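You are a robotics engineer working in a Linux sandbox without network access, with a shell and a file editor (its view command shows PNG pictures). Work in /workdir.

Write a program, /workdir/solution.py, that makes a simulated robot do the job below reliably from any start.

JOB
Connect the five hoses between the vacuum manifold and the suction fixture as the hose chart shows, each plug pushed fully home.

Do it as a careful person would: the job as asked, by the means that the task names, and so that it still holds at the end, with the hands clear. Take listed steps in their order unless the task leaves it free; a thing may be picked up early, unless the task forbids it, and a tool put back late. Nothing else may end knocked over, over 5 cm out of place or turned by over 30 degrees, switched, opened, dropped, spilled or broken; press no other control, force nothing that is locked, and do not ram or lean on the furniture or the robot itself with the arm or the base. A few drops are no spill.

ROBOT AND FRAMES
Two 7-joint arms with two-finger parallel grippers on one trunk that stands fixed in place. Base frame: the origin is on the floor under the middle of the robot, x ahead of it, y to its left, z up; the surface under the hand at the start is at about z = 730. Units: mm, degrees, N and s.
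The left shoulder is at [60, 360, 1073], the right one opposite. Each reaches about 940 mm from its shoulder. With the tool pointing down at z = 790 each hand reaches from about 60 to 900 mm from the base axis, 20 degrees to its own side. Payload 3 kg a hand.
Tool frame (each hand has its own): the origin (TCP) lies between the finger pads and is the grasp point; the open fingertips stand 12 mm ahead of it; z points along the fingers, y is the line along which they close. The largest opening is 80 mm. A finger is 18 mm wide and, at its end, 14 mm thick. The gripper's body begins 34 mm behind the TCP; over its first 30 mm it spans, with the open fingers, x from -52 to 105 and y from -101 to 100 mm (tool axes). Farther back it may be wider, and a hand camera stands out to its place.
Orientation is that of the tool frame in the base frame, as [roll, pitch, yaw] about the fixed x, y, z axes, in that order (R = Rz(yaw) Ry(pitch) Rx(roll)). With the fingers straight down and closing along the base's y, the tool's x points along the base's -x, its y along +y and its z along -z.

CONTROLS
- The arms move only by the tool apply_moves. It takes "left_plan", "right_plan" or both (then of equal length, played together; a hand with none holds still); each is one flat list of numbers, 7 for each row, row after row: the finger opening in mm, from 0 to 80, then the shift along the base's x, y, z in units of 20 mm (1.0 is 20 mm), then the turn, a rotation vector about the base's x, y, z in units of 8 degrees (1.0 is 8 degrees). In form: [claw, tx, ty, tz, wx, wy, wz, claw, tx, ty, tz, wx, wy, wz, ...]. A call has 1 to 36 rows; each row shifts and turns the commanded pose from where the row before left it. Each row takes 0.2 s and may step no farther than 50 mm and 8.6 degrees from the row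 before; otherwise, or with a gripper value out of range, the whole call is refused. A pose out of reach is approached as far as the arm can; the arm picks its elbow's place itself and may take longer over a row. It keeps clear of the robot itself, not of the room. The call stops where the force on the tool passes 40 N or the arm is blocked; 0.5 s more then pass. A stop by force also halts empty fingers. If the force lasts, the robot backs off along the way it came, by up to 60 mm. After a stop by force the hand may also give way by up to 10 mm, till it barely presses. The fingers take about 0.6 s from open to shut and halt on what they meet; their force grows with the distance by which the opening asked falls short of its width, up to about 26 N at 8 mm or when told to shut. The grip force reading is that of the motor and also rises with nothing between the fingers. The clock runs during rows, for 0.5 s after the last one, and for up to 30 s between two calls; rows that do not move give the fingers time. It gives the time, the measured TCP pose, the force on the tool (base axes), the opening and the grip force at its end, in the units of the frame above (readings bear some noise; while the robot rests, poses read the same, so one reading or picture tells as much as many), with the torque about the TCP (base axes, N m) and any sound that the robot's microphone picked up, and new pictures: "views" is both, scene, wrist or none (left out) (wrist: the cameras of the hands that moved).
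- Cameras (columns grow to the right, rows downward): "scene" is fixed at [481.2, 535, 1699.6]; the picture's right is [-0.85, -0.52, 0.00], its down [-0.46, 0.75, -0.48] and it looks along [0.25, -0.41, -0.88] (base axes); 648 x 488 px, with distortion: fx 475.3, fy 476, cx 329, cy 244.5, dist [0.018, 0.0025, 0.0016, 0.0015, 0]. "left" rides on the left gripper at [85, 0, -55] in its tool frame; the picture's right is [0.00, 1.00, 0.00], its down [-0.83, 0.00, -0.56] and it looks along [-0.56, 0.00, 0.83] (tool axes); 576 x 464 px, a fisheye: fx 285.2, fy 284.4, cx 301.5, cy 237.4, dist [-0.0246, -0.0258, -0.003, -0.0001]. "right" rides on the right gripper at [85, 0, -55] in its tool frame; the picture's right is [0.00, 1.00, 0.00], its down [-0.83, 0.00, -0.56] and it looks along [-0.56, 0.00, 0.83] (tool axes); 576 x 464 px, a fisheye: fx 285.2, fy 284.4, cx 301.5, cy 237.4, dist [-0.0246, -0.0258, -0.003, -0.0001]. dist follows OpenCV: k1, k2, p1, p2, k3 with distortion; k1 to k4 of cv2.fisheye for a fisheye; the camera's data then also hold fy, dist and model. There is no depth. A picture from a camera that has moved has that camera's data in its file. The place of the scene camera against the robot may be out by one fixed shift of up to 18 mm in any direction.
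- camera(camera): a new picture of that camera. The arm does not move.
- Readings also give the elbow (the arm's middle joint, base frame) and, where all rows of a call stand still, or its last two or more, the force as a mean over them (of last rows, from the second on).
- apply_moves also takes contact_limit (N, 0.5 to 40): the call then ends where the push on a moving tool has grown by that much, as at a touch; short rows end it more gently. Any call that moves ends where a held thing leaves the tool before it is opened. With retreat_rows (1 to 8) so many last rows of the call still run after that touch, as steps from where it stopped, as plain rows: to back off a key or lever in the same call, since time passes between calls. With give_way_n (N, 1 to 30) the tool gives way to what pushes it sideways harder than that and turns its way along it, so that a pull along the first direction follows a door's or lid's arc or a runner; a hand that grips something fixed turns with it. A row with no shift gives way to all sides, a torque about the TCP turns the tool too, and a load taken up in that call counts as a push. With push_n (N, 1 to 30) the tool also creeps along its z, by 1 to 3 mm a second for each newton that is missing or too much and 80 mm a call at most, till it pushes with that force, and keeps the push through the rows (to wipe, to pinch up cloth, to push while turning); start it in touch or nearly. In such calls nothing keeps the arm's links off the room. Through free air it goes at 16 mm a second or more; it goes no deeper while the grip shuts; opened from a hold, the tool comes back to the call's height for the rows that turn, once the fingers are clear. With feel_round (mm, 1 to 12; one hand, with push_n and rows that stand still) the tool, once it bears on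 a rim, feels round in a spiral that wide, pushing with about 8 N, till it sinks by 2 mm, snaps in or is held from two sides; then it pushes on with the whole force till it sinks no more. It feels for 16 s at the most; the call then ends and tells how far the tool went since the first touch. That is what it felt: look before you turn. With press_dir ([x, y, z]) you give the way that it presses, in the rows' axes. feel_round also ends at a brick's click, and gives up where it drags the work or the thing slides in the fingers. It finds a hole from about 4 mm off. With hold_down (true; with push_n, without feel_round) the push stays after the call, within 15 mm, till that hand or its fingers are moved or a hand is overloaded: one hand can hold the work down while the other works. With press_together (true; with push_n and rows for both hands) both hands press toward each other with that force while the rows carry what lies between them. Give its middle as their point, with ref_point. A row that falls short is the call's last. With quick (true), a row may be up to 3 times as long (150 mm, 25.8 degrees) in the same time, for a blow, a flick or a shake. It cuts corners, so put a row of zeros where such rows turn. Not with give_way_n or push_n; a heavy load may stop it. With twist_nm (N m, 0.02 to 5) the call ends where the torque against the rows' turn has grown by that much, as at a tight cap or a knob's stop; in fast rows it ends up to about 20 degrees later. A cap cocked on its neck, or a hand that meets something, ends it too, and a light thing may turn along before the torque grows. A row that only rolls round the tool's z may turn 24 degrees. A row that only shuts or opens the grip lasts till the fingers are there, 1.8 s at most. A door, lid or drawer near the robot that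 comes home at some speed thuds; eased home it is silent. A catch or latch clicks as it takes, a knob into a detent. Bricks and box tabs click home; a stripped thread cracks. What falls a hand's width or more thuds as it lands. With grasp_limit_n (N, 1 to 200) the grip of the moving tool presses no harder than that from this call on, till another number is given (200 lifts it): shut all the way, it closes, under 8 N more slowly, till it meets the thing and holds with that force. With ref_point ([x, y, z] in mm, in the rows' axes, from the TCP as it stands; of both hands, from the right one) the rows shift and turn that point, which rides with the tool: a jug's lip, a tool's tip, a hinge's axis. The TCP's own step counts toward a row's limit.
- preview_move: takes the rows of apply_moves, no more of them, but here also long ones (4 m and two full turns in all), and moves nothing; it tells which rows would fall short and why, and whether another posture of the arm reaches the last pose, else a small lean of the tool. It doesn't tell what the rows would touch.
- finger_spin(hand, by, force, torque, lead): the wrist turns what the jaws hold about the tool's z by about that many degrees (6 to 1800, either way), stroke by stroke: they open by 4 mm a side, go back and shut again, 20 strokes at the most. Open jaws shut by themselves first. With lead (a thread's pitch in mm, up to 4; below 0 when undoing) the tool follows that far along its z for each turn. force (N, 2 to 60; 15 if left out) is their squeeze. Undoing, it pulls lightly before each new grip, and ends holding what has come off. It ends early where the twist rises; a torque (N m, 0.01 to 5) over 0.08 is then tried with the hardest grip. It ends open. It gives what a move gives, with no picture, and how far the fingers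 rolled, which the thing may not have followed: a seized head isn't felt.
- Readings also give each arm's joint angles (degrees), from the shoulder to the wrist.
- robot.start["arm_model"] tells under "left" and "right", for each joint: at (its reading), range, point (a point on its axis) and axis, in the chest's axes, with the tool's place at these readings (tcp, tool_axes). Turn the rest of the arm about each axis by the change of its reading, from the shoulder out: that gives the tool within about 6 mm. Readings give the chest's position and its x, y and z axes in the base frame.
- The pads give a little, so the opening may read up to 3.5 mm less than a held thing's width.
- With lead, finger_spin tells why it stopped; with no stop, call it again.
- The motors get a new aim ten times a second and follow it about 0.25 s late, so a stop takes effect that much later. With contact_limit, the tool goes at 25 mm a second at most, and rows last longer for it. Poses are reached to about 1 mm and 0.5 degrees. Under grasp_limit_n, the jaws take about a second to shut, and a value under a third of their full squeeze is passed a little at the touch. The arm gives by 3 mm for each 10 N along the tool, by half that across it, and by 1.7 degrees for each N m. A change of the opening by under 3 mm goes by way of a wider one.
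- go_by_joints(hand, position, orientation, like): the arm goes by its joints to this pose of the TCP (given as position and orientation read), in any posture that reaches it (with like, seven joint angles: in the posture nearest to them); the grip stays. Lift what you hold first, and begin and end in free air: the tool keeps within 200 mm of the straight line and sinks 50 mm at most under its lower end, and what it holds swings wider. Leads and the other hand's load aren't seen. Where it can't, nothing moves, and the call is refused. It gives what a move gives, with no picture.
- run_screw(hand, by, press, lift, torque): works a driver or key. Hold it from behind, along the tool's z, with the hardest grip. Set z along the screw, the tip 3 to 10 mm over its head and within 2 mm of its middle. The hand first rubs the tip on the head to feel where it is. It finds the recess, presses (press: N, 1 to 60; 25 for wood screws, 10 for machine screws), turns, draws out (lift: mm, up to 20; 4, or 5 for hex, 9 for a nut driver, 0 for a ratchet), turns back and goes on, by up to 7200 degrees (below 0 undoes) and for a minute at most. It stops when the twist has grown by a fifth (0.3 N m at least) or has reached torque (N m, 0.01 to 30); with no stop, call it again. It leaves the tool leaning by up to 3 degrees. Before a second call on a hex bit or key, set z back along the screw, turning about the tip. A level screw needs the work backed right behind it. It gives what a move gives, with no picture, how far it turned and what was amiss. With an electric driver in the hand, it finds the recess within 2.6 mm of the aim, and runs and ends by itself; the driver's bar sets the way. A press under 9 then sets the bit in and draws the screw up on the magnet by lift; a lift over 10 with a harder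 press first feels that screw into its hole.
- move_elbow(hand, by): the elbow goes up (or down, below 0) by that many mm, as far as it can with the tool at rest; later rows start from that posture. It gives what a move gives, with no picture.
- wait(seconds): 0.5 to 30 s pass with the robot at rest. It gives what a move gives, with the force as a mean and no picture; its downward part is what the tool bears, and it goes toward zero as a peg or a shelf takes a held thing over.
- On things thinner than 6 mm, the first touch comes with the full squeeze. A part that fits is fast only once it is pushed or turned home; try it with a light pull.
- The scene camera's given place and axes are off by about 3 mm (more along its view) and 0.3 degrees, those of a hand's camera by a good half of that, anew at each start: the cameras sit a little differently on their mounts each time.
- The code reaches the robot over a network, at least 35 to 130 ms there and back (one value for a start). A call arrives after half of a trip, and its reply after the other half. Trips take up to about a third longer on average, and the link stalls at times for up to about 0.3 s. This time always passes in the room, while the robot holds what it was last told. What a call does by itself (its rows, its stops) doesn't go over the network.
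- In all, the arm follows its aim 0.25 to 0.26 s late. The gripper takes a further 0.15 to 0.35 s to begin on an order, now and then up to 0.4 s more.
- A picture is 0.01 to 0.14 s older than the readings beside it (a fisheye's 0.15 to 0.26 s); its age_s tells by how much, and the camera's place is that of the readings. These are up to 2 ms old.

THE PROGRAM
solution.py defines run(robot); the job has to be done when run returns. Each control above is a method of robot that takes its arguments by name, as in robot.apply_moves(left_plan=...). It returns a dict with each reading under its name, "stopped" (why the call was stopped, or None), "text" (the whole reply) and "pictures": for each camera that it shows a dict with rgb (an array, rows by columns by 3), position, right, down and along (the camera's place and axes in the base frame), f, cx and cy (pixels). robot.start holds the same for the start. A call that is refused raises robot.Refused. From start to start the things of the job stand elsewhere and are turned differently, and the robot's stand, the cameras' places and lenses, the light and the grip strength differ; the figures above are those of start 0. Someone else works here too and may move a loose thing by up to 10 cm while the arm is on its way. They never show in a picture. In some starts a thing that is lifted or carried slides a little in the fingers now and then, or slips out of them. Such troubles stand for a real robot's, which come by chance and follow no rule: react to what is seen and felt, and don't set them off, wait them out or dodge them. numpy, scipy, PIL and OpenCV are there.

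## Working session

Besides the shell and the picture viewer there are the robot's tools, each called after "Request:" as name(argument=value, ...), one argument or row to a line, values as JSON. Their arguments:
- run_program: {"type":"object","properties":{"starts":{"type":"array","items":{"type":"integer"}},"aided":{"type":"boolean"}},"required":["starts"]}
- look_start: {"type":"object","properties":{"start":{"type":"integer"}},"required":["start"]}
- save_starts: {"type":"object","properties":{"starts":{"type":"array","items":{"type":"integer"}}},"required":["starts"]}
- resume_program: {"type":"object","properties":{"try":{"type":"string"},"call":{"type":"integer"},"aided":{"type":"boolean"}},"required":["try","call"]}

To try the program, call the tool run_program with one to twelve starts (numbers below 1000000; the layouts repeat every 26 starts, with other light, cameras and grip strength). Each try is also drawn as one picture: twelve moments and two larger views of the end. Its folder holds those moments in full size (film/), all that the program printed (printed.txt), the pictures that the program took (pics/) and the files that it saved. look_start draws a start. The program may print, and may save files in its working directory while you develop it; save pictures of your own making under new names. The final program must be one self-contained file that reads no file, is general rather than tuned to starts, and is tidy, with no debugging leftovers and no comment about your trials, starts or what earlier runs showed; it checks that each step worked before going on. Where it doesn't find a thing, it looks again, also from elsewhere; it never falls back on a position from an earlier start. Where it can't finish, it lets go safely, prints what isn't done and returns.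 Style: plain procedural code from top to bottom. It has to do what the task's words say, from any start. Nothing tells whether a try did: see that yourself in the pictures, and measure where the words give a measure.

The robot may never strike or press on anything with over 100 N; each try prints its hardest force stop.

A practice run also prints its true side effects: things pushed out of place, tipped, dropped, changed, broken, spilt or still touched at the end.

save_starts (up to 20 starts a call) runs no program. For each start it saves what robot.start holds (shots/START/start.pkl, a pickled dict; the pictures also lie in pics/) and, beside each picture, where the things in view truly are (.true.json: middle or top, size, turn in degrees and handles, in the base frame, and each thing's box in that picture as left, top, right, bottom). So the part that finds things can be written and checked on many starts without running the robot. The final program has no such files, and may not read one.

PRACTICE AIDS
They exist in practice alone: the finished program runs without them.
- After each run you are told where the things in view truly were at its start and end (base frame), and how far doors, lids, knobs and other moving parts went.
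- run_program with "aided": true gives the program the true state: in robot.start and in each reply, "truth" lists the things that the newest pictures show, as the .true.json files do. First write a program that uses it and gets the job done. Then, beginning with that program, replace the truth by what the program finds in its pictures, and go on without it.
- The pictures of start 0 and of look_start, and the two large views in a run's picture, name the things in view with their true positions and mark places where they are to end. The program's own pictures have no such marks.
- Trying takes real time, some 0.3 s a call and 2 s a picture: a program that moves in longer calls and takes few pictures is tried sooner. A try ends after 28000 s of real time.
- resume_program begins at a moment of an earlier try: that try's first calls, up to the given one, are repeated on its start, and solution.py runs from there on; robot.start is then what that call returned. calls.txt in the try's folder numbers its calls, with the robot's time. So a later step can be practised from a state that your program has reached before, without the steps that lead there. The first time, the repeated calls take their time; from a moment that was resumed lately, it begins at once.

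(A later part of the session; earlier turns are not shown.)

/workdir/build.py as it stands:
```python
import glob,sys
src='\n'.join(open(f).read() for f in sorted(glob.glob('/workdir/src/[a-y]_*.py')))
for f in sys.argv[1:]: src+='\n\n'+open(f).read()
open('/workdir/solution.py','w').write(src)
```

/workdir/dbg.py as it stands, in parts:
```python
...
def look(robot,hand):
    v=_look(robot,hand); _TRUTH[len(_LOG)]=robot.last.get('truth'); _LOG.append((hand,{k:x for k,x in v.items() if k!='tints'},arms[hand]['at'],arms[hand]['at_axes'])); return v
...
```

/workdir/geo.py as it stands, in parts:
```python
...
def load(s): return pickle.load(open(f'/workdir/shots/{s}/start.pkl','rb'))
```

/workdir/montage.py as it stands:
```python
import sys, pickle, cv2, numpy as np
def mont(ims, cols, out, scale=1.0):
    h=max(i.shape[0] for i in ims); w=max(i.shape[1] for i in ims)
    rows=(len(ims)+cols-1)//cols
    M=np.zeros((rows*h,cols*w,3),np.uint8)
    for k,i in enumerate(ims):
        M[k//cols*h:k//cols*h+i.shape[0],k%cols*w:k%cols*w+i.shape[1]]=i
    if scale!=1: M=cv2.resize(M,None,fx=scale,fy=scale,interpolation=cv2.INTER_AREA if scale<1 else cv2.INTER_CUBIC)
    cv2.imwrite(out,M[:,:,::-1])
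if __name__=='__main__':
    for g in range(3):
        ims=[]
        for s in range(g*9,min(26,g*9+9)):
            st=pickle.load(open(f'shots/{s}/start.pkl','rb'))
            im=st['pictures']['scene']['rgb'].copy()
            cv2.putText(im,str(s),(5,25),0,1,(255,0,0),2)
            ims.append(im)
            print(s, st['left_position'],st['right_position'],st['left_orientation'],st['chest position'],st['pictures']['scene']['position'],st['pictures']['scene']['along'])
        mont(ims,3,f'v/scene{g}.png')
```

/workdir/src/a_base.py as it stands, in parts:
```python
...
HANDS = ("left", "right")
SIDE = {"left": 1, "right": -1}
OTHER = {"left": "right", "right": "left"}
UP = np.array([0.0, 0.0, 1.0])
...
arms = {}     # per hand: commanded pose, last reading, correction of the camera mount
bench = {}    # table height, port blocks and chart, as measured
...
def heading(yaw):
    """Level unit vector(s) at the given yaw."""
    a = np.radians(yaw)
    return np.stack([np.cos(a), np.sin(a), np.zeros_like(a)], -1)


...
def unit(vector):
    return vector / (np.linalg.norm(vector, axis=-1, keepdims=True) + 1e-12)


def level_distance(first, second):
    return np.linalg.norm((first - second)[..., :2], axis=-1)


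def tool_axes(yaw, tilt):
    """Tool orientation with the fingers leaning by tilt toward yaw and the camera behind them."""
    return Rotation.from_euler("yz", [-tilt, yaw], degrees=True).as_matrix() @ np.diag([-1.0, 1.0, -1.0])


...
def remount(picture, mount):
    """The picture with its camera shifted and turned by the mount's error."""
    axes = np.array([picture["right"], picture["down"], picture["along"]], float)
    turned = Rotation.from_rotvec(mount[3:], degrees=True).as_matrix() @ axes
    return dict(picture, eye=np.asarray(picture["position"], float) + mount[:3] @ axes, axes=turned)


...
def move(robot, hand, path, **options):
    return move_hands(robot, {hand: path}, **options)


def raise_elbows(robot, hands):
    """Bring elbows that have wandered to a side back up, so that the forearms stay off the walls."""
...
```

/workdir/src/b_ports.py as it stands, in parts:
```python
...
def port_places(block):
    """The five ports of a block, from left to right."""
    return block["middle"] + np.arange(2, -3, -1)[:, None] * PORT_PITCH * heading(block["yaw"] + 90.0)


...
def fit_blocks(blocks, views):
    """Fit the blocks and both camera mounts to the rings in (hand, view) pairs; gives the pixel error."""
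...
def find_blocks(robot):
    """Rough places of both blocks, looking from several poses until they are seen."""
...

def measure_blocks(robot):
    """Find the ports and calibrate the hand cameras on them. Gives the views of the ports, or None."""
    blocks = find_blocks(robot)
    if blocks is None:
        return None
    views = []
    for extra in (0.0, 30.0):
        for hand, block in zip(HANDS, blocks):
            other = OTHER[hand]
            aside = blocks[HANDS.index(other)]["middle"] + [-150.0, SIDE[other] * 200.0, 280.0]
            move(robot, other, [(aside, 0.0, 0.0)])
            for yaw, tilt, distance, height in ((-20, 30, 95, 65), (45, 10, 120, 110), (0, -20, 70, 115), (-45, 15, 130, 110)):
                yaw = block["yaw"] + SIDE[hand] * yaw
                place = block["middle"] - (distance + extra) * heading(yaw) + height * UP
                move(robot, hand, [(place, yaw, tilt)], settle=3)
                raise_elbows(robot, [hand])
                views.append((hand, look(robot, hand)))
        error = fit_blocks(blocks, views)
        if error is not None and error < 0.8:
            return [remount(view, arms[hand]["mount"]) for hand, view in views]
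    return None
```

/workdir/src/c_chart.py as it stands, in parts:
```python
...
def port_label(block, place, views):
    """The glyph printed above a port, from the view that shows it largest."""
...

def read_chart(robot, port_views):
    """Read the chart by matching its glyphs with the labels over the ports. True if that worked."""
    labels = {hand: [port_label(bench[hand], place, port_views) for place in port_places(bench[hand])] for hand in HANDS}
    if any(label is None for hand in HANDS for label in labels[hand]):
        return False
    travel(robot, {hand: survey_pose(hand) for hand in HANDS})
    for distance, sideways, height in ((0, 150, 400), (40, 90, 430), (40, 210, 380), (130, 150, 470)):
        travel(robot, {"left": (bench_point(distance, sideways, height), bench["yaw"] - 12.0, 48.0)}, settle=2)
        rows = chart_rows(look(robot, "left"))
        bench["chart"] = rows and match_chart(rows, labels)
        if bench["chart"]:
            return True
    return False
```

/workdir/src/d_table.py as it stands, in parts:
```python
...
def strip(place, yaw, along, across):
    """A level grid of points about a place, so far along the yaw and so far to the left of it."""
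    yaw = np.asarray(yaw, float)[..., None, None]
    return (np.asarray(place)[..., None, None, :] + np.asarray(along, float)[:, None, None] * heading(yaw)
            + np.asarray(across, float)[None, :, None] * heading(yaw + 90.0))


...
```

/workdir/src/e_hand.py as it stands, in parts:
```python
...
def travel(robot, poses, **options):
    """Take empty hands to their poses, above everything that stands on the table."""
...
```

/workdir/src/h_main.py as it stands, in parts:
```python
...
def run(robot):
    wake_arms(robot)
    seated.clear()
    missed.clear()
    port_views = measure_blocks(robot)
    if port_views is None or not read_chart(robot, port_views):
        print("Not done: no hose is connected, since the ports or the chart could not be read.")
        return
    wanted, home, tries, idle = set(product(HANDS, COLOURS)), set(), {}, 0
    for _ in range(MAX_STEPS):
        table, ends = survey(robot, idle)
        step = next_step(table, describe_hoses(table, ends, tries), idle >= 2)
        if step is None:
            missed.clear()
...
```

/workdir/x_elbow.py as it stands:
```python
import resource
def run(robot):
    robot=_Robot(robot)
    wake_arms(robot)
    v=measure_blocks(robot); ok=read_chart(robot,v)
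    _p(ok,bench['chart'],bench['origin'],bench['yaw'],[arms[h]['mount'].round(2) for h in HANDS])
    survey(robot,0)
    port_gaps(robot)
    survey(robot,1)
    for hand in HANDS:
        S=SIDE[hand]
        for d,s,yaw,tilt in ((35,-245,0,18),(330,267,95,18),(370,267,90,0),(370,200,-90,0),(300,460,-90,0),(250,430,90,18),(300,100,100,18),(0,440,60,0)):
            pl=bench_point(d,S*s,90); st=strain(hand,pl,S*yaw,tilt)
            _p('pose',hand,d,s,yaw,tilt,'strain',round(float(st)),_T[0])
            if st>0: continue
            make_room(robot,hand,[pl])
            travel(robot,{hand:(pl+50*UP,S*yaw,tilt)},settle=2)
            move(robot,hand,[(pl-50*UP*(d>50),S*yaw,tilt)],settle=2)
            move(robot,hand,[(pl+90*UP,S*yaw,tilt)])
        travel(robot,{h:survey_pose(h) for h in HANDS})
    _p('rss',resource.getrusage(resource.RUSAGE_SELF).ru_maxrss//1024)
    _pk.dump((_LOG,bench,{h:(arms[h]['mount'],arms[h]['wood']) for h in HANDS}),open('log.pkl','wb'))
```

Request:
run_program(
  starts=[11,10,14],
  aided=true,
)

```text
start 11: the program crashed; ended at 32 s after 23 calls; force stops 0; side effects: none; picture: runs/019_start11/film.png
truly, at the start (base frame, mm): red hose middle [589.0, 165.0, 735.0]; red hose plug middle [599.0, 432.0, 738.0], turned 177.0 degrees; red hose plug middle [528.0, -91.0, 738.0], turned -47.0 degrees; yellow hose middle [658.0, 99.0, 734.0]; yellow hose plug middle [661.0, 368.0, 738.0], turned 32.0 degrees; yellow hose plug middle [654.0, -170.0, 738.0], turned 28.0 degrees; green hose middle [420.0, -13.0, 734.0]; green hose plug middle [431.0, 256.0, 738.0], turned 2.0 degrees; green hose plug middle [409.0, -282.0, 738.0], turned 167.0 degrees; blue hose middle [607.0, -9.0, 735.0]; blue hose plug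 middle [647.0, 253.0, 738.0], turned -28.0 degrees; blue hose plug middle [613.0, -276.0, 738.0], turned -179.0 degrees; white hose middle [539.0, -48.0, 734.0]; white hose plug middle [532.0, 221.0, 738.0], turned 7.0 degrees; white hose plug middle [545.0, -317.0, 738.0], turned 175.0 degrees
truly, at the end (base frame, mm): red hose middle [589.0, 165.0, 735.0]; red hose plug middle [599.0, 432.0, 738.0], turned 177.0 degrees; red hose plug middle [528.0, -91.0, 738.0], turned -47.0 degrees; yellow hose middle [658.0, 99.0, 734.0]; yellow hose plug middle [661.0, 368.0, 738.0], turned 32.0 degrees; yellow hose plug middle [654.0, -170.0, 738.0], turned 28.0 degrees; green hose middle [420.0, -13.0, 734.0]; green hose plug middle [431.0, 256.0, 738.0], turned 2.0 degrees; green hose plug middle [409.0, -282.0, 738.0], turned 167.0 degrees; blue hose middle [607.0, -9.0, 735.0]; blue hose plug middle [647.0, 253.0, 738.0], turned -28.0 degrees; blue hose plug middle [613.0, -276.0, 738.0], turned -179.0 degrees; white hose middle [539.0, -48.0, 734.0]; white hose plug middle [532.0, 221.0, 738.0], turned 7.0 degrees; white hose plug middle [545.0, -317.0, 738.0], turned 175.0 degrees
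Traceback (most recent call last):
  File "solution.py", line 1574, in run
    _p(ok,bench['chart'],bench['origin'],bench['yaw'],[arms[h]['mount'].round(2) for h in HANDS])
          ~~~~~^^^^^^^^^
KeyError: 'chart'

start 10: the program crashed; ended at 31 s after 23 calls; force stops 0; side effects: none; picture: runs/019_start10/film.png
truly, at the start (base frame, mm): red hose middle [482.0, 186.0, 735.0]; red hose plug middle [499.0, 454.0, 738.0], turned -2.0 degrees; red hose plug middle [427.0, -74.0, 738.0], turned 159.0 degrees; yellow hose middle [583.0, 184.0, 734.0]; yellow hose plug middle [567.0, 453.0, 738.0], turned -179.0 degrees; yellow hose plug middle [600.0, -84.0, 738.0], turned 10.0 degrees; green hose middle [470.0, 83.0, 737.0]; green hose plug middle [482.0, 349.0, 738.0], turned 4.0 degrees; green hose plug middle [411.0, -179.0, 738.0], turned 165.0 degrees; blue hose middle [662.0, 191.0, 736.0]; blue hose plug middle [687.0, 457.0, 738.0], turned -1.0 degrees; blue hose plug middle [579.0, -61.0, 739.0], turned 180.0 degrees; white hose middle [644.0, 59.0, 734.0]; white hose plug middle [606.0, 324.0, 738.0], turned 7.0 degrees; white hose plug middle [690.0, -206.0, 738.0], turned 35.0 degrees
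truly, at the end (base frame, mm): red hose middle [482.0, 186.0, 735.0]; red hose plug middle [499.0, 454.0, 738.0], turned -2.0 degrees; red hose plug middle [427.0, -74.0, 738.0], turned 159.0 degrees; yellow hose middle [583.0, 184.0, 734.0]; yellow hose plug middle [567.0, 453.0, 738.0], turned -179.0 degrees; yellow hose plug middle [600.0, -84.0, 738.0], turned 10.0 degrees; green hose middle [470.0, 83.0, 737.0]; green hose plug middle [482.0, 349.0, 738.0], turned 4.0 degrees; green hose plug middle [411.0, -179.0, 738.0], turned 165.0 degrees; blue hose middle [662.0, 191.0, 736.0]; blue hose plug middle [687.0, 457.0, 738.0], turned -1.0 degrees; blue hose plug middle [579.0, -61.0, 739.0], turned 180.0 degrees; white hose middle [644.0, 59.0, 734.0]; white hose plug middle [606.0, 324.0, 738.0], turned 7.0 degrees; white hose plug middle [690.0, -206.0, 738.0], turned 35.0 degrees
Traceback (most recent call last):
  File "solution.py", line 1574, in run
    _p(ok,bench['chart'],bench['origin'],bench['yaw'],[arms[h]['mount'].round(2) for h in HANDS])
          ~~~~~^^^^^^^^^
KeyError: 'chart'

start 14: the program crashed; ended at 32 s after 23 calls; force stops 0; side effects: none; picture: runs/019_start14/film.png
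truly, at the start (base frame, mm): red hose middle [534.0, 155.0, 736.0]; red hose plug middle [501.0, 421.0, 738.0], turned -172.0 degrees; red hose plug middle [616.0, -96.0, 738.0], turned 29.0 degrees; yellow hose middle [625.0, 197.0, 734.0]; yellow hose plug middle [587.0, 462.0, 738.0], turned 151.0 degrees; yellow hose plug middle [688.0, -64.0, 738.0], turned 17.0 degrees; green hose middle [561.0, 88.0, 734.0]; green hose plug middle [574.0, 357.0, 738.0], turned -1.0 degrees; green hose plug middle [544.0, -180.0, 738.0], turned -180.0 degrees; blue hose middle [741.0, 133.0, 734.0]; blue hose plug middle [725.0, 401.0, 738.0], turned 17.0 degrees; blue hose plug middle [757.0, -136.0, 738.0], turned 15.0 degrees; white hose middle [672.0, 133.0, 736.0]; white hose plug middle [682.0, 402.0, 739.0], turned -156.0 degrees; white hose plug middle [658.0, -136.0, 738.0], turned -5.0 degrees
truly, at the end (base frame, mm): red hose middle [534.0, 155.0, 736.0]; red hose plug middle [501.0, 421.0, 738.0], turned -172.0 degrees; red hose plug middle [616.0, -96.0, 738.0], turned 29.0 degrees; yellow hose middle [625.0, 197.0, 734.0]; yellow hose plug middle [587.0, 462.0, 738.0], turned 151.0 degrees; yellow hose plug middle [688.0, -64.0, 738.0], turned 17.0 degrees; green hose middle [561.0, 88.0, 734.0]; green hose plug middle [574.0, 357.0, 738.0], turned -1.0 degrees; green hose plug middle [544.0, -180.0, 738.0], turned -180.0 degrees; blue hose middle [741.0, 133.0, 734.0]; blue hose plug middle [725.0, 401.0, 738.0], turned 17.0 degrees; blue hose plug middle [757.0, -136.0, 738.0], turned 15.0 degrees; white hose middle [672.0, 133.0, 736.0]; white hose plug middle [682.0, 402.0, 739.0], turned -156.0 degrees; white hose plug middle [658.0, -136.0, 738.0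], turned -5.0 degrees
Traceback (most recent call last):
  File "solution.py", line 1574, in run
    _p(ok,bench['chart'],bench['origin'],bench['yaw'],[arms[h]['mount'].round(2) for h in HANDS])
          ~~~~~^^^^^^^^^
KeyError: 'chart'
```

```bash
cd /workdir && cat runs/019_start11/moves.txt | cut -d' ' -f1,3- | tr -d ','; cat runs/019_start*/trace.txt; ls runs/019_start11/pics | head -30; python3 - <<'E'
import glob,numpy as np
from PIL import Image
from montage import mont
fs=sorted(glob.glob('runs/019_start11/pics/*left.png'))[-4:]+sorted(glob.glob('runs/019_start11/pics/*right.png'))[-4:]
mont([np.array(Image.open(f).convert('RGB'))[:340] for f in fs[:2]+fs[4:6]],2,'v/a.png')
E
```

```text
1 apply l 6 [519 251 1000] 0 10 J [6 -12 8 146 -1 36 15] E [74 349 1399] 
1 apply r 6 [522 -151 998] 0 10 J [14 -5 11 139 -6 37 29] E [105 -331 1396] 
4 apply r 5 [554 -335 1053] 0 0 J [6 -8 -3 130 0 57 3] E [97 -359 1395] 
5 apply l 8 [615 203 834] -20 30 J [15 27 -4 137 -24 -15 16] E [274 310 1319] 
7 apply l 13 [620 82 881] 45 10 J [58 30 -31 113 8 38 69] E [216 192 1310] 
8 move_ l 0 [620 82 881] 45 10 J [51 29 -24 113 2 38 73] E [223 214 1313] 
10 apply l 11 [633 168 885] 0 -20 J [24 33 -9 97 11 70 11] E [283 272 1294] 
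12 apply l 11 [612 261 879] -45 15 J [6 16 4 133 22 20 -55] E [223 335 1354] 
14 apply l 7 [552 366 1049] 0 0 J [7 -8 -8 132 -1 56 0] E [97 364 1398] 
15 apply r 10 [616 -172 838] 20 30 J [17 27 0 136 -7 -13 5] E [268 -297 1316] 
17 apply r 13 [616 -52 879] -45 10 J [70 37 -42 110 20 42 64] E [193 -156 1292] 
18 move_ r 0 [616 -52 879] -45 10 J [55 31 -26 110 5 40 74] E [220 -197 1311] 
20 apply r 11 [635 -140 885] 0 -20 J [28 35 -10 94 13 71 12] E [287 -255 1283] 
22 apply r 11 [613 -230 881] 45 15 J [11 17 2 132 21 19 -51] E [227 -326 1349] 
fit 0.14141601513645033
fit 0.19096501062830865
fit 0.15131205369142434
000_left.json
000_left.png
000_right.json
000_right.png
000_scene.json
000_scene.png
002_left.json
002_left.png
003_right.json
003_right.png
007_left.json
007_left.png
010_left.json
010_left.png
013_left.json
013_left.png
015_left.json
015_left.png
019_right.json
019_right.png
022_right.json
022_right.png
025_right.json
025_right.png
027_right.json
027_right.png
```

View /workdir/v/a.png

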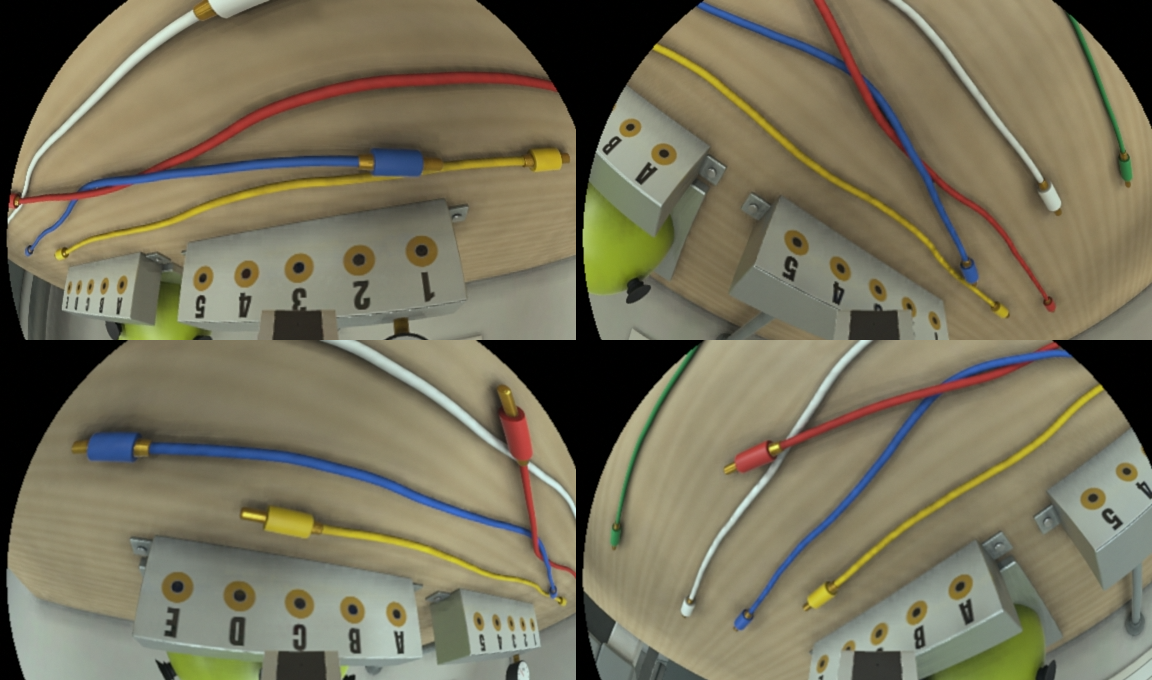

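```bash
cd /workdir && cat > ed.py <<'E'
def sub(f,a,b):
    f='src/'+f if not f.startswith('./') else f
    s=open(f).read(); assert s.count(a)==1,(f,a,s.count(a)); open(f,'w').write(s.replace(a,b))
def cut(f,a,b,new):
    f='src/'+f if not f.startswith('./') else f
    s=open(f).read(); assert s.count(a)==1,(f,a); i=s.index(a); j=s.index(b,i) if b else len(s); open(f,'w').write(s[:i]+new+s[j:])
E
python3 - <<'E'
from ed import *
cut('b_ports.py','def measure_blocks(robot):',None,'''def measure_blocks(robot):
    """Find the ports and calibrate the hand cameras on them. Gives the labels over the ports, or None."""
    blocks = find_blocks(robot)
    views = []
    for higher in (0.0, 25.0, 55.0) if blocks else ():
        for hand, block in zip(HANDS, blocks):
            other = OTHER[hand]
            aside = blocks[HANDS.index(other)]["middle"] + [-150.0, SIDE[other] * 200.0, 280.0]
            move(robot, other, [(aside, 0.0, 0.0)])
            for yaw, tilt, distance, height in ((-20, 30, 65, 85), (45, 10, 110, 115), (0, -20, 70, 115), (-45, 15, 130, 110)):
                yaw = block["yaw"] + SIDE[hand] * yaw
                place = block["middle"] - distance * heading(yaw) + (height + higher) * UP
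                move(robot, hand, [(place, yaw, tilt)], settle=3)
                raise_elbows(robot, [hand])
                views.append((hand, look(robot, hand)))
        error = fit_blocks(blocks, views)
        if error is not None and error < 0.8:
            corrected = [remount(view, arms[hand]["mount"]) for hand, view in views]
            labels = {hand: [port_label(bench[hand], place, corrected) for place in port_places(bench[hand])] for hand in HANDS}
            if all(label is not None for hand in HANDS for label in labels[hand]):
                return labels
    return None

''')
cut('c_chart.py','def read_chart(robot, port_views):','    travel(robot, {hand: survey_pose','''def read_chart(robot, labels):
    """Read the chart by matching its glyphs with the labels over the ports. True if that worked."""
''')
sub('h_main.py','''    port_views = measure_blocks(robot)
    if port_views is None or not read_chart(robot, port_views):''','''    labels = measure_blocks(robot)
    if labels is None or not read_chart(robot, labels):''')
E
python3 build.py dbg.py x_elbow.py
```

```text
(no output)
```

Request:
run_program(
  starts=[11,10,14],
  aided=true,
)

```text
start 11: the program ran to its end; ended at 177 s after 84 calls; force stops 0; side effects: none; picture: runs/020_start11/film.png
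truly, at the start (base frame, mm): red hose middle [589.0, 165.0, 735.0]; red hose plug middle [599.0, 432.0, 738.0], turned 177.0 degrees; red hose plug middle [528.0, -91.0, 738.0], turned -47.0 degrees; yellow hose middle [658.0, 99.0, 734.0]; yellow hose plug middle [661.0, 368.0, 738.0], turned 32.0 degrees; yellow hose plug middle [654.0, -170.0, 738.0], turned 28.0 degrees; green hose middle [420.0, -13.0, 734.0]; green hose plug middle [431.0, 256.0, 738.0], turned 2.0 degrees; green hose plug middle [409.0, -282.0, 738.0], turned 167.0 degrees; blue hose middle [607.0, -9.0, 735.0]; blue hose plug middle [647.0, 253.0, 738.0], turned -28.0 degrees; blue hose plug middle [613.0, -276.0, 738.0], turned -179.0 degrees; white hose middle [539.0, -48.0, 734.0]; white hose plug middle [532.0, 221.0, 738.0], turned 7.0 degrees; white hose plug middle [545.0, -317.0, 738.0], turned 175.0 degrees
truly, at the end (base frame, mm): red hose middle [589.0, 165.0, 735.0]; red hose plug middle [599.0, 432.0, 738.0], turned 177.0 degrees; red hose plug middle [528.0, -91.0, 738.0], turned -47.0 degrees; yellow hose middle [658.0, 99.0, 734.0]; yellow hose plug middle [661.0, 368.0, 738.0], turned 32.0 degrees; yellow hose plug middle [654.0, -170.0, 738.0], turned 28.0 degrees; green hose middle [420.0, -13.0, 734.0]; green hose plug middle [431.0, 256.0, 738.0], turned 2.0 degrees; green hose plug middle [409.0, -282.0, 738.0], turned 167.0 degrees; blue hose middle [607.0, -9.0, 735.0]; blue hose plug middle [647.0, 253.0, 738.0], turned -28.0 degrees; blue hose plug middle [613.0, -276.0, 738.0], turned -179.0 degrees; white hose middle [539.0, -48.0, 734.0]; white hose plug middle [532.0, 221.0, 738.0], turned 7.0 degrees; white hose plug middle [545.0, -317.0, 738.0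], turned 175.0 degrees

start 10: the program ran to its end; ended at 181 s after 83 calls; force stops 0; side effects: none; picture: runs/020_start10/film.png
truly, at the start (base frame, mm): red hose middle [482.0, 186.0, 735.0]; red hose plug middle [499.0, 454.0, 738.0], turned -2.0 degrees; red hose plug middle [427.0, -74.0, 738.0], turned 159.0 degrees; yellow hose middle [583.0, 184.0, 734.0]; yellow hose plug middle [567.0, 453.0, 738.0], turned -179.0 degrees; yellow hose plug middle [600.0, -84.0, 738.0], turned 10.0 degrees; green hose middle [470.0, 83.0, 737.0]; green hose plug middle [482.0, 349.0, 738.0], turned 4.0 degrees; green hose plug middle [411.0, -179.0, 738.0], turned 165.0 degrees; blue hose middle [662.0, 191.0, 736.0]; blue hose plug middle [687.0, 457.0, 738.0], turned -1.0 degrees; blue hose plug middle [579.0, -61.0, 739.0], turned 180.0 degrees; white hose middle [644.0, 59.0, 734.0]; white hose plug middle [606.0, 324.0, 738.0], turned 7.0 degrees; white hose plug middle [690.0, -206.0, 738.0], turned 35.0 degrees
truly, at the end (base frame, mm): red hose middle [482.0, 186.0, 735.0]; red hose plug middle [499.0, 454.0, 738.0], turned -2.0 degrees; red hose plug middle [427.0, -74.0, 738.0], turned 159.0 degrees; yellow hose middle [583.0, 184.0, 734.0]; yellow hose plug middle [567.0, 453.0, 738.0], turned -179.0 degrees; yellow hose plug middle [600.0, -84.0, 738.0], turned 10.0 degrees; green hose middle [470.0, 83.0, 737.0]; green hose plug middle [482.0, 349.0, 738.0], turned 4.0 degrees; green hose plug middle [411.0, -179.0, 738.0], turned 165.0 degrees; blue hose middle [662.0, 191.0, 736.0]; blue hose plug middle [687.0, 457.0, 738.0], turned -1.0 degrees; blue hose plug middle [579.0, -61.0, 739.0], turned 180.0 degrees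; white hose middle [644.0, 59.0, 734.0]; white hose plug middle [606.0, 324.0, 738.0], turned 7.0 degrees; white hose plug middle [690.0, -206.0, 738.0], turned 35.0 degrees

start 14: the program ran to its end; ended at 178 s after 86 calls; force stops 0; side effects: none; picture: runs/020_start14/film.png
truly, at the start (base frame, mm): red hose middle [534.0, 155.0, 736.0]; red hose plug middle [501.0, 421.0, 738.0], turned -172.0 degrees; red hose plug middle [616.0, -96.0, 738.0], turned 29.0 degrees; yellow hose middle [625.0, 197.0, 734.0]; yellow hose plug middle [587.0, 462.0, 738.0], turned 151.0 degrees; yellow hose plug middle [688.0, -64.0, 738.0], turned 17.0 degrees; green hose middle [561.0, 88.0, 734.0]; green hose plug middle [574.0, 357.0, 738.0], turned -1.0 degrees; green hose plug middle [544.0, -180.0, 738.0], turned -180.0 degrees; blue hose middle [741.0, 133.0, 734.0]; blue hose plug middle [725.0, 401.0, 738.0], turned 17.0 degrees; blue hose plug middle [757.0, -136.0, 738.0], turned 15.0 degrees; white hose middle [672.0, 133.0, 736.0]; white hose plug middle [682.0, 402.0, 739.0], turned -156.0 degrees; white hose plug middle [658.0, -136.0, 738.0], turned -5.0 degrees
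truly, at the end (base frame, mm): red hose middle [534.0, 155.0, 736.0]; red hose plug middle [501.0, 421.0, 738.0], turned -172.0 degrees; red hose plug middle [616.0, -96.0, 738.0], turned 29.0 degrees; yellow hose middle [625.0, 197.0, 734.0]; yellow hose plug middle [587.0, 462.0, 738.0], turned 151.0 degrees; yellow hose plug middle [688.0, -64.0, 738.0], turned 17.0 degrees; green hose middle [561.0, 88.0, 734.0]; green hose plug middle [574.0, 357.0, 738.0], turned -1.0 degrees; green hose plug middle [544.0, -180.0, 738.0], turned -180.0 degrees; blue hose middle [741.0, 133.0, 734.0]; blue hose plug middle [725.0, 401.0, 738.0], turned 17.0 degrees; blue hose plug middle [757.0, -136.0, 738.0], turned 15.0 degrees; white hose middle [672.0, 133.0, 736.0]; white hose plug middle [682.0, 402.0, 739.0], turned -156.0 degrees; white hose plug middle [658.0, -136.0, 738.0], turned -5.0 degrees
```

```bash
cd /workdir && grep -v "^pose" runs/020_start*/trace.txt | cut -c9-330; grep "^pose" runs/020_start11/trace.txt | awk '{print $2,$3,$4,$5,$8,$9}' | tr '\n' '|'; echo; awk '$1>22' runs/020_start11/moves.txt | cut -d' ' -f1,3,4,6- | tr -d ',[]' | sed 's/apply //' | head -58
```

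```text
_start10/trace.txt:fit 0.15422040304561635
_start10/trace.txt:True {'left': {'red': 0, 'yellow': 1, 'green': 2, 'blue': 3, 'white': 4}, 'right': {'red': 1, 'yellow': 0, 'green': 3, 'blue': 2, 'white': 4}} [705.20499146 115.28926396 729.39230349] 0.005149740743527885 [array([-0.4 , -1.11,  0.86,  0.06,  0.16,  0.08]), array([ 2.78, -3.24, -1.09,  0.26, -0.09,  0.0
_start10/trace.txt:SURVEY 1 view 11 n 2 call,t (25, None)
_start10/trace.txt:  gaps view 13 
_start10/trace.txt:SURVEY 2 view 15 n 4 call,t (31, None)
_start10/trace.txt:rss 471
_start11/trace.txt:fit 0.12054044892765207
_start11/trace.txt:True {'left': {'red': 0, 'yellow': 1, 'green': 2, 'blue': 3, 'white': 4}, 'right': {'red': 1, 'yellow': 0, 'green': 3, 'blue': 2, 'white': 4}} [705.93990419  15.79845607 728.27031844] -0.012183763598437675 [array([ 1.3 , -0.85, -1.9 ,  0.16, -0.23, -0.02]), array([ 1.08, -2.15, -1.3 ,  0.44,  0.02,  0.
_start11/trace.txt:SURVEY 1 view 11 n 2 call,t (26, None)
_start11/trace.txt:  gaps view 13 
_start11/trace.txt:SURVEY 2 view 15 n 4 call,t (32, None)
_start11/trace.txt:rss 471
_start14/trace.txt:fit 0.09246517876701334
_start14/trace.txt:True {'left': {'red': 0, 'yellow': 1, 'green': 2, 'blue': 3, 'white': 4}, 'right': {'red': 1, 'yellow': 0, 'green': 3, 'blue': 2, 'white': 4}} [805.68332305  65.02789396 730.90184181] 0.07865934623228152 [array([ 0.09,  1.34, -0.  ,  0.14, -0.08,  0.15]), array([ 2.06, -0.91,  0.32,  0.24, -0.1 ,  0.15
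_start14/trace.txt:SURVEY 1 view 11 n 2 call,t (26, None)
_start14/trace.txt:  gaps view 13 
_start14/trace.txt:SURVEY 2 view 15 n 2 call,t (32, None)
_start14/trace.txt:     . right [343.6, -295.2, 182.4] the arm was blocked (forearm on something outside) F [0, 0, 0] o 0.0
_start14/trace.txt:rss 371
left 35 -245 0 18 (38,|left 330 267 95 0 (38,|left 370 267 90 0 (42,|left 370 200 -90 0 (46,|left 300 460 -90 0 (50,|left 250 430 90 0 (53,|left 300 100 100 6 (57,|left 0 440 60 0 (57,|right 35 -245 0 42 (62,|right 330 267 95 0 (62,|right 370 267 90 0 (66,|right 370 200 -90 0 (70,|right 300 460 -90 0 (73,|right 250 430 90 0 (76,|right 300 100 100 9 (79,|right 0 440 60 0 (79,|
24 l 556 264 1058 0 -15 J 6 2 4 115 2 77 9 E 157 346 1387 
24 r 556 -234 1057 0 -15 J 20 3 -7 114 4 77 11 E 156 -335 1383 
25 l 705 164 1126 -12 48 J 11 6 3 123 -27 4 28 E 169 334 1380 
27 l 559 266 1062 0 -15 J 5 2 5 114 2 78 9 E 155 347 1386 
27 r 556 -233 1057 0 -15 J 20 3 -7 114 4 77 11 E 156 -335 1383 
30 l 676 201 906 90 0 J 17 26 -3 108 2 46 103 E 266 298 1320 
30 r 677 -172 909 -90 0 J 32 28 -16 105 10 48 100 E 260 -263 1314 
33 l 416 226 1038 0 -15 J 14 -19 4 142 6 71 16 E 36 361 1399 
33 r 415 -194 1038 0 -15 J 30 -17 -8 140 4 71 22 E 53 -374 1400 
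36 l 594 188 1030 0 -15 J 13 13 4 106 4 76 16 E 205 322 1362 
36 r 596 -155 1027 0 -15 J 27 15 -9 103 7 76 16 E 207 -296 1355 
39 l 379 279 866 95 18 J -40 -17 64 164 -2 32 119 E 63 266 1385 
40 move_ l 379 279 866 95 18 J -39 -16 64 164 -2 32 119 E 63 266 1385 
41 l 375 282 771 95 18 J -98 -25 130 162 20 14 109 E 148 191 1337 
42 l 376 284 906 95 18 J -40 -37 70 163 28 44 96 E -19 191 1340 
43 l 336 284 867 90 0 J -25 -26 55 174 45 30 76 E 4 260 1380 
44 move_ l 336 284 867 90 0 J -25 -26 55 174 45 30 76 E 4 260 1380 
45 l 335 282 769 90 0 J -76 -37 117 163 93 32 43 E 75 130 1306 
46 l 338 283 908 90 0 J -34 -49 64 171 58 54 67 E -76 179 1309 
47 l 338 216 868 -90 0 J -8 -18 44 171 29 25 -82 E 29 298 1393 
48 move_ l 338 216 868 -90 0 J 5 -15 28 171 18 23 -74 E 42 323 1396 
49 l 337 216 767 -90 0 J 16 15 0 166 -40 0 -33 E 212 316 1358 
50 l 335 214 907 -90 0 J 2 -27 32 171 24 34 -78 E -23 318 1384 
51 l 404 477 869 -90 0 J -26 -6 7 163 2 23 -110 E 108 372 1397 
52 l 405 477 769 -90 0 J -23 16 2 160 -9 4 -102 E 216 424 1355 
53 l 408 472 908 -90 0 J -28 -14 12 162 5 31 -112 E 71 349 1399 
54 l 458 441 868 90 18 J -95 -20 94 157 7 22 83 E 150 254 1365 
55 move_ l 458 442 868 90 18 J -96 -12 91 156 -15 22 99 E 150 300 1385 
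56 l 458 447 769 90 18 J -140 -28 138 153 1 6 91 E 251 269 1323 
57 l 454 446 906 90 18 J -73 -18 69 157 -4 28 88 E 113 273 1382 
58 l 705 456 869 60 0 J -53 47 52 101 -45 55 78 E 274 536 1252 
59 move_ l 705 455 870 60 0 J -21 33 14 104 -11 45 58 E 288 426 1296 
60 l 706 456 816 60 0 J -20 39 12 102 -12 40 59 E 313 432 1269 
61 l 705 456 908 60 0 J -21 29 14 104 -9 48 57 E 276 422 1311 
62 l 555 264 1058 0 -15 J -20 2 30 116 2 77 9 E 152 349 1386 
62 r 557 -234 1059 0 -15 J 24 4 -11 114 4 78 11 E 160 -335 1381 
63 r 376 -247 868 -95 18 J -40 -19 71 162 5 34 119 E 52 -252 1380 
64 move_ r 376 -247 868 -95 18 J -40 -19 71 162 5 34 119 E 52 -252 1380 
65 r 377 -254 768 -95 18 J -94 -27 130 159 26 17 107 E 133 -173 1331 
66 r 372 -248 909 -95 18 J -38 -39 73 161 30 48 99 E -32 -187 1335 
67 r 333 -252 866 -90 0 J -24 -26 60 172 48 30 80 E -3 -250 1376 
68 move_ r 333 -251 866 -90 0 J -11 -21 44 174 34 26 90 E 15 -295 1388 
69 r 338 -251 766 -90 0 J 21 13 -1 170 -6 -4 115 E 202 -305 1361 
70 r 336 -252 911 -90 0 J 5 -29 22 173 19 35 98 E -27 -336 1388 
71 r 337 -183 872 90 0 J 39 -13 -8 169 -5 23 -54 E 77 -364 1401 
72 r 334 -186 770 90 0 J 35 14 1 166 15 0 -69 E 185 -270 1360 
73 r 336 -186 906 90 0 J 46 -21 -16 169 -11 32 -50 E 48 -404 1395 
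74 r 406 -444 867 90 0 J 28 -10 -46 164 -18 24 -91 E 94 -408 1394 
75 r 407 -443 769 90 0 J 14 18 -16 158 44 7 -136 E 232 -343 1348 
76 r 408 -441 906 90 0 J 26 -19 -44 163 -24 34 -86 E 42 -434 1390 
77 r 454 -415 868 -90 18 J -16 0 10 155 -39 29 119 E 140 -369 1390 
78 r 457 -413 770 -90 18 J -117 -38 131 150 50 14 59 E 223 -177 1289 
79 r 456 -414 905 -90 18 J -79 -38 86 155 34 35 66 E 104 -159 1326 
80 r 707 -426 864 -60 0 J -144 -45 132 102 41 52 30 E 309 -255 1256 
81 move_ r 707 -426 864 -60 0 J -158 -37 149 103 25 46 39 E 304 -306 1282 
82 r 703 -423 818 -60 0 J -154 -44 146 103 34 44 34 E 320 -286 1254 
83 r 708 -423 908 -60 0 J -143 -41 130 102 37 56 32 E 295 -261 1279 
84 l 555 265 1057 0 -15 J -20 2 30 116 2 77 9 E 155 351 1385 
```

```bash
cd /workdir && awk '$1>56 && $4=="r"' runs/020_start14/moves.txt | cut -d' ' -f1,3,4,6- | tr -d ',[]' | sed 's/apply //' ; echo;  awk '$1>56 && $4=="r"' runs/020_start10/moves.txt | cut -d' ' -f1,3,4,6- | tr -d ',[]' | sed 's/apply //'; python3 - <<'E'
import pickle,glob
for f in sorted(glob.glob('runs/01[58]_*/log.pkl')):
    b=pickle.load(open(f,'rb'))[1]; print(f[5:16],b['origin'].round(1),end='; ')
E
```

```text
62 r 655 -186 1062 0 -15 J 23 23 -10 87 7 85 12 E 248 -296 1335 
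63 r 475 -202 873 -95 18 J 110 57 -81 138 52 57 85 E 44 -77 1236 
64 move_ r 475 -202 873 -95 18 J 94 20 -67 142 4 40 118 E 128 -217 1362 
65 r 476 -201 770 -95 18 J 81 38 -48 138 29 30 104 E 162 -134 1285 
66 r 476 -203 911 -95 18 J 112 33 -85 140 24 49 102 E 70 -161 1333 
67 r 436 -204 872 -90 0 J 116 14 -88 154 30 30 91 E 100 -250 1376 
68 move_ r 436 -204 872 -90 0 J 116 10 -90 154 23 28 96 E 108 -270 1382 
69 r 437 -203 769 -90 0 J 71 27 -37 147 58 19 71 E 172 -184 1324 
70 r 434 -203 912 -90 0 J 138 18 -111 153 29 37 92 E 61 -254 1380 
71 r 434 -133 871 90 0 J 140 -10 -112 149 -21 29 -44 E 178 -356 1379 
72 move_ r 434 -133 871 90 0 J 140 -10 -112 149 -20 29 -44 E 178 -356 1379 
73 r 438 -137 772 90 0 J 155 -34 -135 142 -61 26 -17 E 289 -402 1302 
74 r 436 -134 913 90 0 J 113 -22 -85 147 -36 40 -34 E 180 -430 1368 
75 r 462 -231 913 90 0 J 95 -24 -81 150 -39 41 -45 E 152 -471 1366 stopped in row 5 (right hand): the arm was blocked (forearm on something outside); the com
76 move_ r 462 -230 913 90 0 J 76 -10 -61 151 -16 34 -61 E 124 -390 1388 
77 r 506 -394 770 90 0 J 39 29 -34 142 50 21 -131 E 254 -261 1315 
78 r 507 -395 913 90 0 J 71 -4 -76 147 -7 35 -89 E 132 -389 1390 
79 r 557 -367 873 -90 18 J 73 31 -66 137 19 34 83 E 190 -201 1326 
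80 move_ r 556 -367 873 -90 18 J 44 15 -40 137 -15 33 107 E 200 -299 1359 
81 r 556 -365 772 -90 18 J 37 32 -31 135 -6 20 104 E 268 -260 1302 
82 r 556 -367 910 -90 18 J 47 10 -43 137 -18 39 108 E 179 -320 1372 
83 r 806 -374 869 -60 0 J 11 51 -18 74 16 58 52 E 355 -326 1212 
84 r 805 -375 820 -60 0 J 10 55 -16 74 17 53 51 E 363 -326 1192 
85 r 806 -377 911 -60 0 J 11 47 -18 73 15 62 52 E 344 -332 1227 
86 r 657 -186 1063 0 -15 J 20 23 -7 86 6 86 13 E 250 -298 1331 

68 r 556 -135 1060 0 -15 J 27 8 -4 108 6 78 20 E 175 -306 1373 
69 r 336 -153 871 -90 0 J 13 -10 27 166 11 24 119 E 69 -319 1398 
70 r 336 -151 769 -90 0 J -67 -36 122 155 82 30 70 E 38 -135 1306 
71 r 335 -151 908 -90 0 J -24 -39 71 161 53 48 90 E -72 -214 1333 
72 r 335 -85 868 90 0 J -6 -4 52 158 8 24 -50 E 95 -301 1391 
73 r 335 -84 770 90 0 J 12 21 23 153 -45 11 -12 E 231 -292 1340 
74 r 335 -85 910 90 0 J -1 -15 50 157 20 34 -60 E 34 -298 1392 
75 r 455 -315 870 -90 18 J -74 -37 96 153 36 36 79 E 86 -144 1317 
76 move_ r 455 -315 870 -90 18 J -78 -10 91 154 -16 30 116 E 129 -290 1382 
77 r 455 -314 769 -90 18 J -114 -30 135 151 17 15 97 E 198 -194 1318 
78 r 456 -317 910 -90 18 J -60 -24 76 154 9 37 96 E 77 -229 1371 
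79 r 704 -325 869 -60 0 J -137 -42 135 103 38 51 40 E 288 -229 1267 
80 move_ r 706 -326 868 -60 0 J -157 -34 158 105 17 45 53 E 292 -296 1290 
81 r 705 -324 820 -60 0 J -153 -40 155 104 25 41 48 E 308 -272 1266 
82 r 706 -323 909 -60 0 J -137 -37 135 103 32 53 44 E 273 -240 1290 
83 r 555 -136 1060 0 -15 J -117 -10 137 108 12 78 16 E 162 -281 1373 
015_start0/ [805.6  15.  731. ]; 015_start11 [705.6  15.6 729.1]; 015_start12 [805.6  15.1 729.9]; 015_start13 [755.7 115.8 731.3]; 015_start2/ [755.7 114.6 730. ]; 015_start3/ [805.5  14.2 730.1]; 015_start6/ [806.3  16.2 729.4]; 015_start7/ [706.1 115.3 729.7]; 018_start10 [705.5 115.1 730.1]; 018_start11 [706.   15.8 732.1]; 018_start4/ [805.5  15.  730.1]; 
```

```bash
cd /workdir && cat > ik.py <<'E'
exec(open('dev.py').read())
import re
AM=pickle.load(open('shots/11/start.pkl','rb'))['arm_model']; CH=np.array([0,0,1073.])
def rot(a,t):
    K=np.array([[0,-a[2],a[1]],[a[2],0,-a[0]],[-a[1],a[0],0]]); return np.eye(3)+np.sin(t)*K+(1-np.cos(t))*K@K
M={h:dict(at=np.radians(AM[h]['at']),P=np.array(AM[h]['point'])+CH,A=unit(np.array(AM[h]['axis'])),tcp=np.array(AM[h]['tcp'])+CH,R=np.array(AM[h]['tool_axes']).T,rng=np.radians(AM[h]['range'])) for h in HANDS}
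def fk(h,q):
    m=M[h]; R=np.eye(3); t=np.zeros(3); P=[];A=[]
    for i in range(7):
        p=R@m['P'][i]+t; a=R@m['A'][i]; P.append(p); A.append(a); Q=rot(a,q[i]-m['at'][i]); R=Q@R; t=Q@(t-p)+p
    P=np.array(P);A=np.array(A); x=R@m['tcp']+t
    return x,R@m['R'],P,np.vstack([np.cross(A,x-P).T/1000,A.T])
def track(h,q,poses,W=np.ones(7),lam=0.02,wr=1.0,rest=None,k=0.0):
    q=q.copy(); rng=M[h]['rng']; out=[]
    for x1,R1 in poses:
        for it in range(12):
            x,R,P,J=fk(h,q); e=np.r_[(x1-x)/1000,wr*Rotation.from_matrix(R1@R.T).as_rotvec()]; J=J*np.r_[1,1,1,wr,wr,wr][:,None]
            if np.abs(e).max()<3e-4 and it: break
            w=W.copy()
            for _ in range(3):
                G=(w[:,None]*J.T)@np.linalg.inv((J*w)@J.T+lam**2*np.eye(6)); dq=G@e
                if rest is not None and it==0: z=k*(rest-q)*(w>0); dq+=z-G@J@z
                bad=((q+dq<rng[:,0])&(q<rng[:,0]+1e-3))|((q+dq>rng[:,1])&(q>rng[:,1]-1e-3))
                if not (bad&(w>0)).any(): break
                w[bad]=0
            q=np.clip(q+dq*min(1,0.2/np.abs(dq).max()),rng[:,0],rng[:,1])
        out.append((q.copy(),P[3],np.linalg.norm(x1-x)))
    return out
def path(a,b):
    n=int(max(np.linalg.norm(b[0]-a[0])/20,np.hypot(b[1]-a[1],b[2]-a[2])/3.75))+1
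    return [(a[0]+u*(b[0]-a[0]),tool_axes(a[1]+u*(b[1]-a[1]),a[2]+u*(b[2]-a[2]))) for u in np.arange(1,n+1)/n]
def read(run):
    out={h:[] for h in HANDS}
    for l in open(f'runs/{run}/moves.txt'):
        m=re.match(r'(\d+) \S+ (\S+) (\w) (\d+) (\[.*?\]) (\S+) (\S+) J (\[.*?\]) E (\[.*?\])(.*)',l)
        out['left' if m[3]=='l' else 'right'].append(dict(n=int(m[1]),kind=m[2],pose=(np.array(eval(m[5]),float),float(m[6]),float(m[7])),q=np.radians(eval(m[8])),E=np.array(eval(m[9])),stop=m[10].strip()))
    return out
if __name__=='__main__':
    D=[]
    for run in ('020_start11','020_start10','020_start14'):
        for h,L in read(run).items():
            for a,b in zip(L,L[1:]):
                if b['kind']=='apply' and not b['stop'] and not a['stop'] and b['n']>24:
                    up=lambda p:(np.array([*p[0][:2],max(p[0][2],910)]),p[1],p[2])
                    way=[a['pose'],b['pose']] if level_distance(a['pose'][0],b['pose'][0])<15 else [a['pose'],up(a['pose']),up(b['pose']),b['pose']]
                    D.append((h,a,b,sum([path(u,v) for u,v in zip(way,way[1:])],[])))
    print(len(D),'fk check',max(np.linalg.norm(fk(h,a['q'])[0]-a['pose'][0]) for h,a,b,p in D))
    for kw in (dict(),dict(lam=0.005),dict(lam=0.05),dict(wr=0.3),dict(W=np.array([.5,.5,.5,1,1,1,1.])),dict(W=np.array([2,2,2,1,1,1,1.]))):
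        err=np.array([np.linalg.norm(track(h,a['q'],p,**kw)[-1][1]-b['E']) for h,a,b,p in D]); print(kw,np.percentile(err,[50,75,90,100]).round())
E
python3 ik.py
```

```text
148 fk check 10.185842264753829
{} [  4.  17.  38. 233.]
{'lam': 0.005} [  5.  15.  39. 233.]
{'lam': 0.05} [  4.  15.  38. 231.]
{'wr': 0.3} [  5.  16.  38. 233.]
{'W': array([0.5, 0.5, 0.5, 1. , 1. , 1. , 1. ])} [  8.  21.  45. 188.]
{'W': array([2., 2., 2., 1., 1., 1., 1.])} [ 10.  29.  62. 226.]
```

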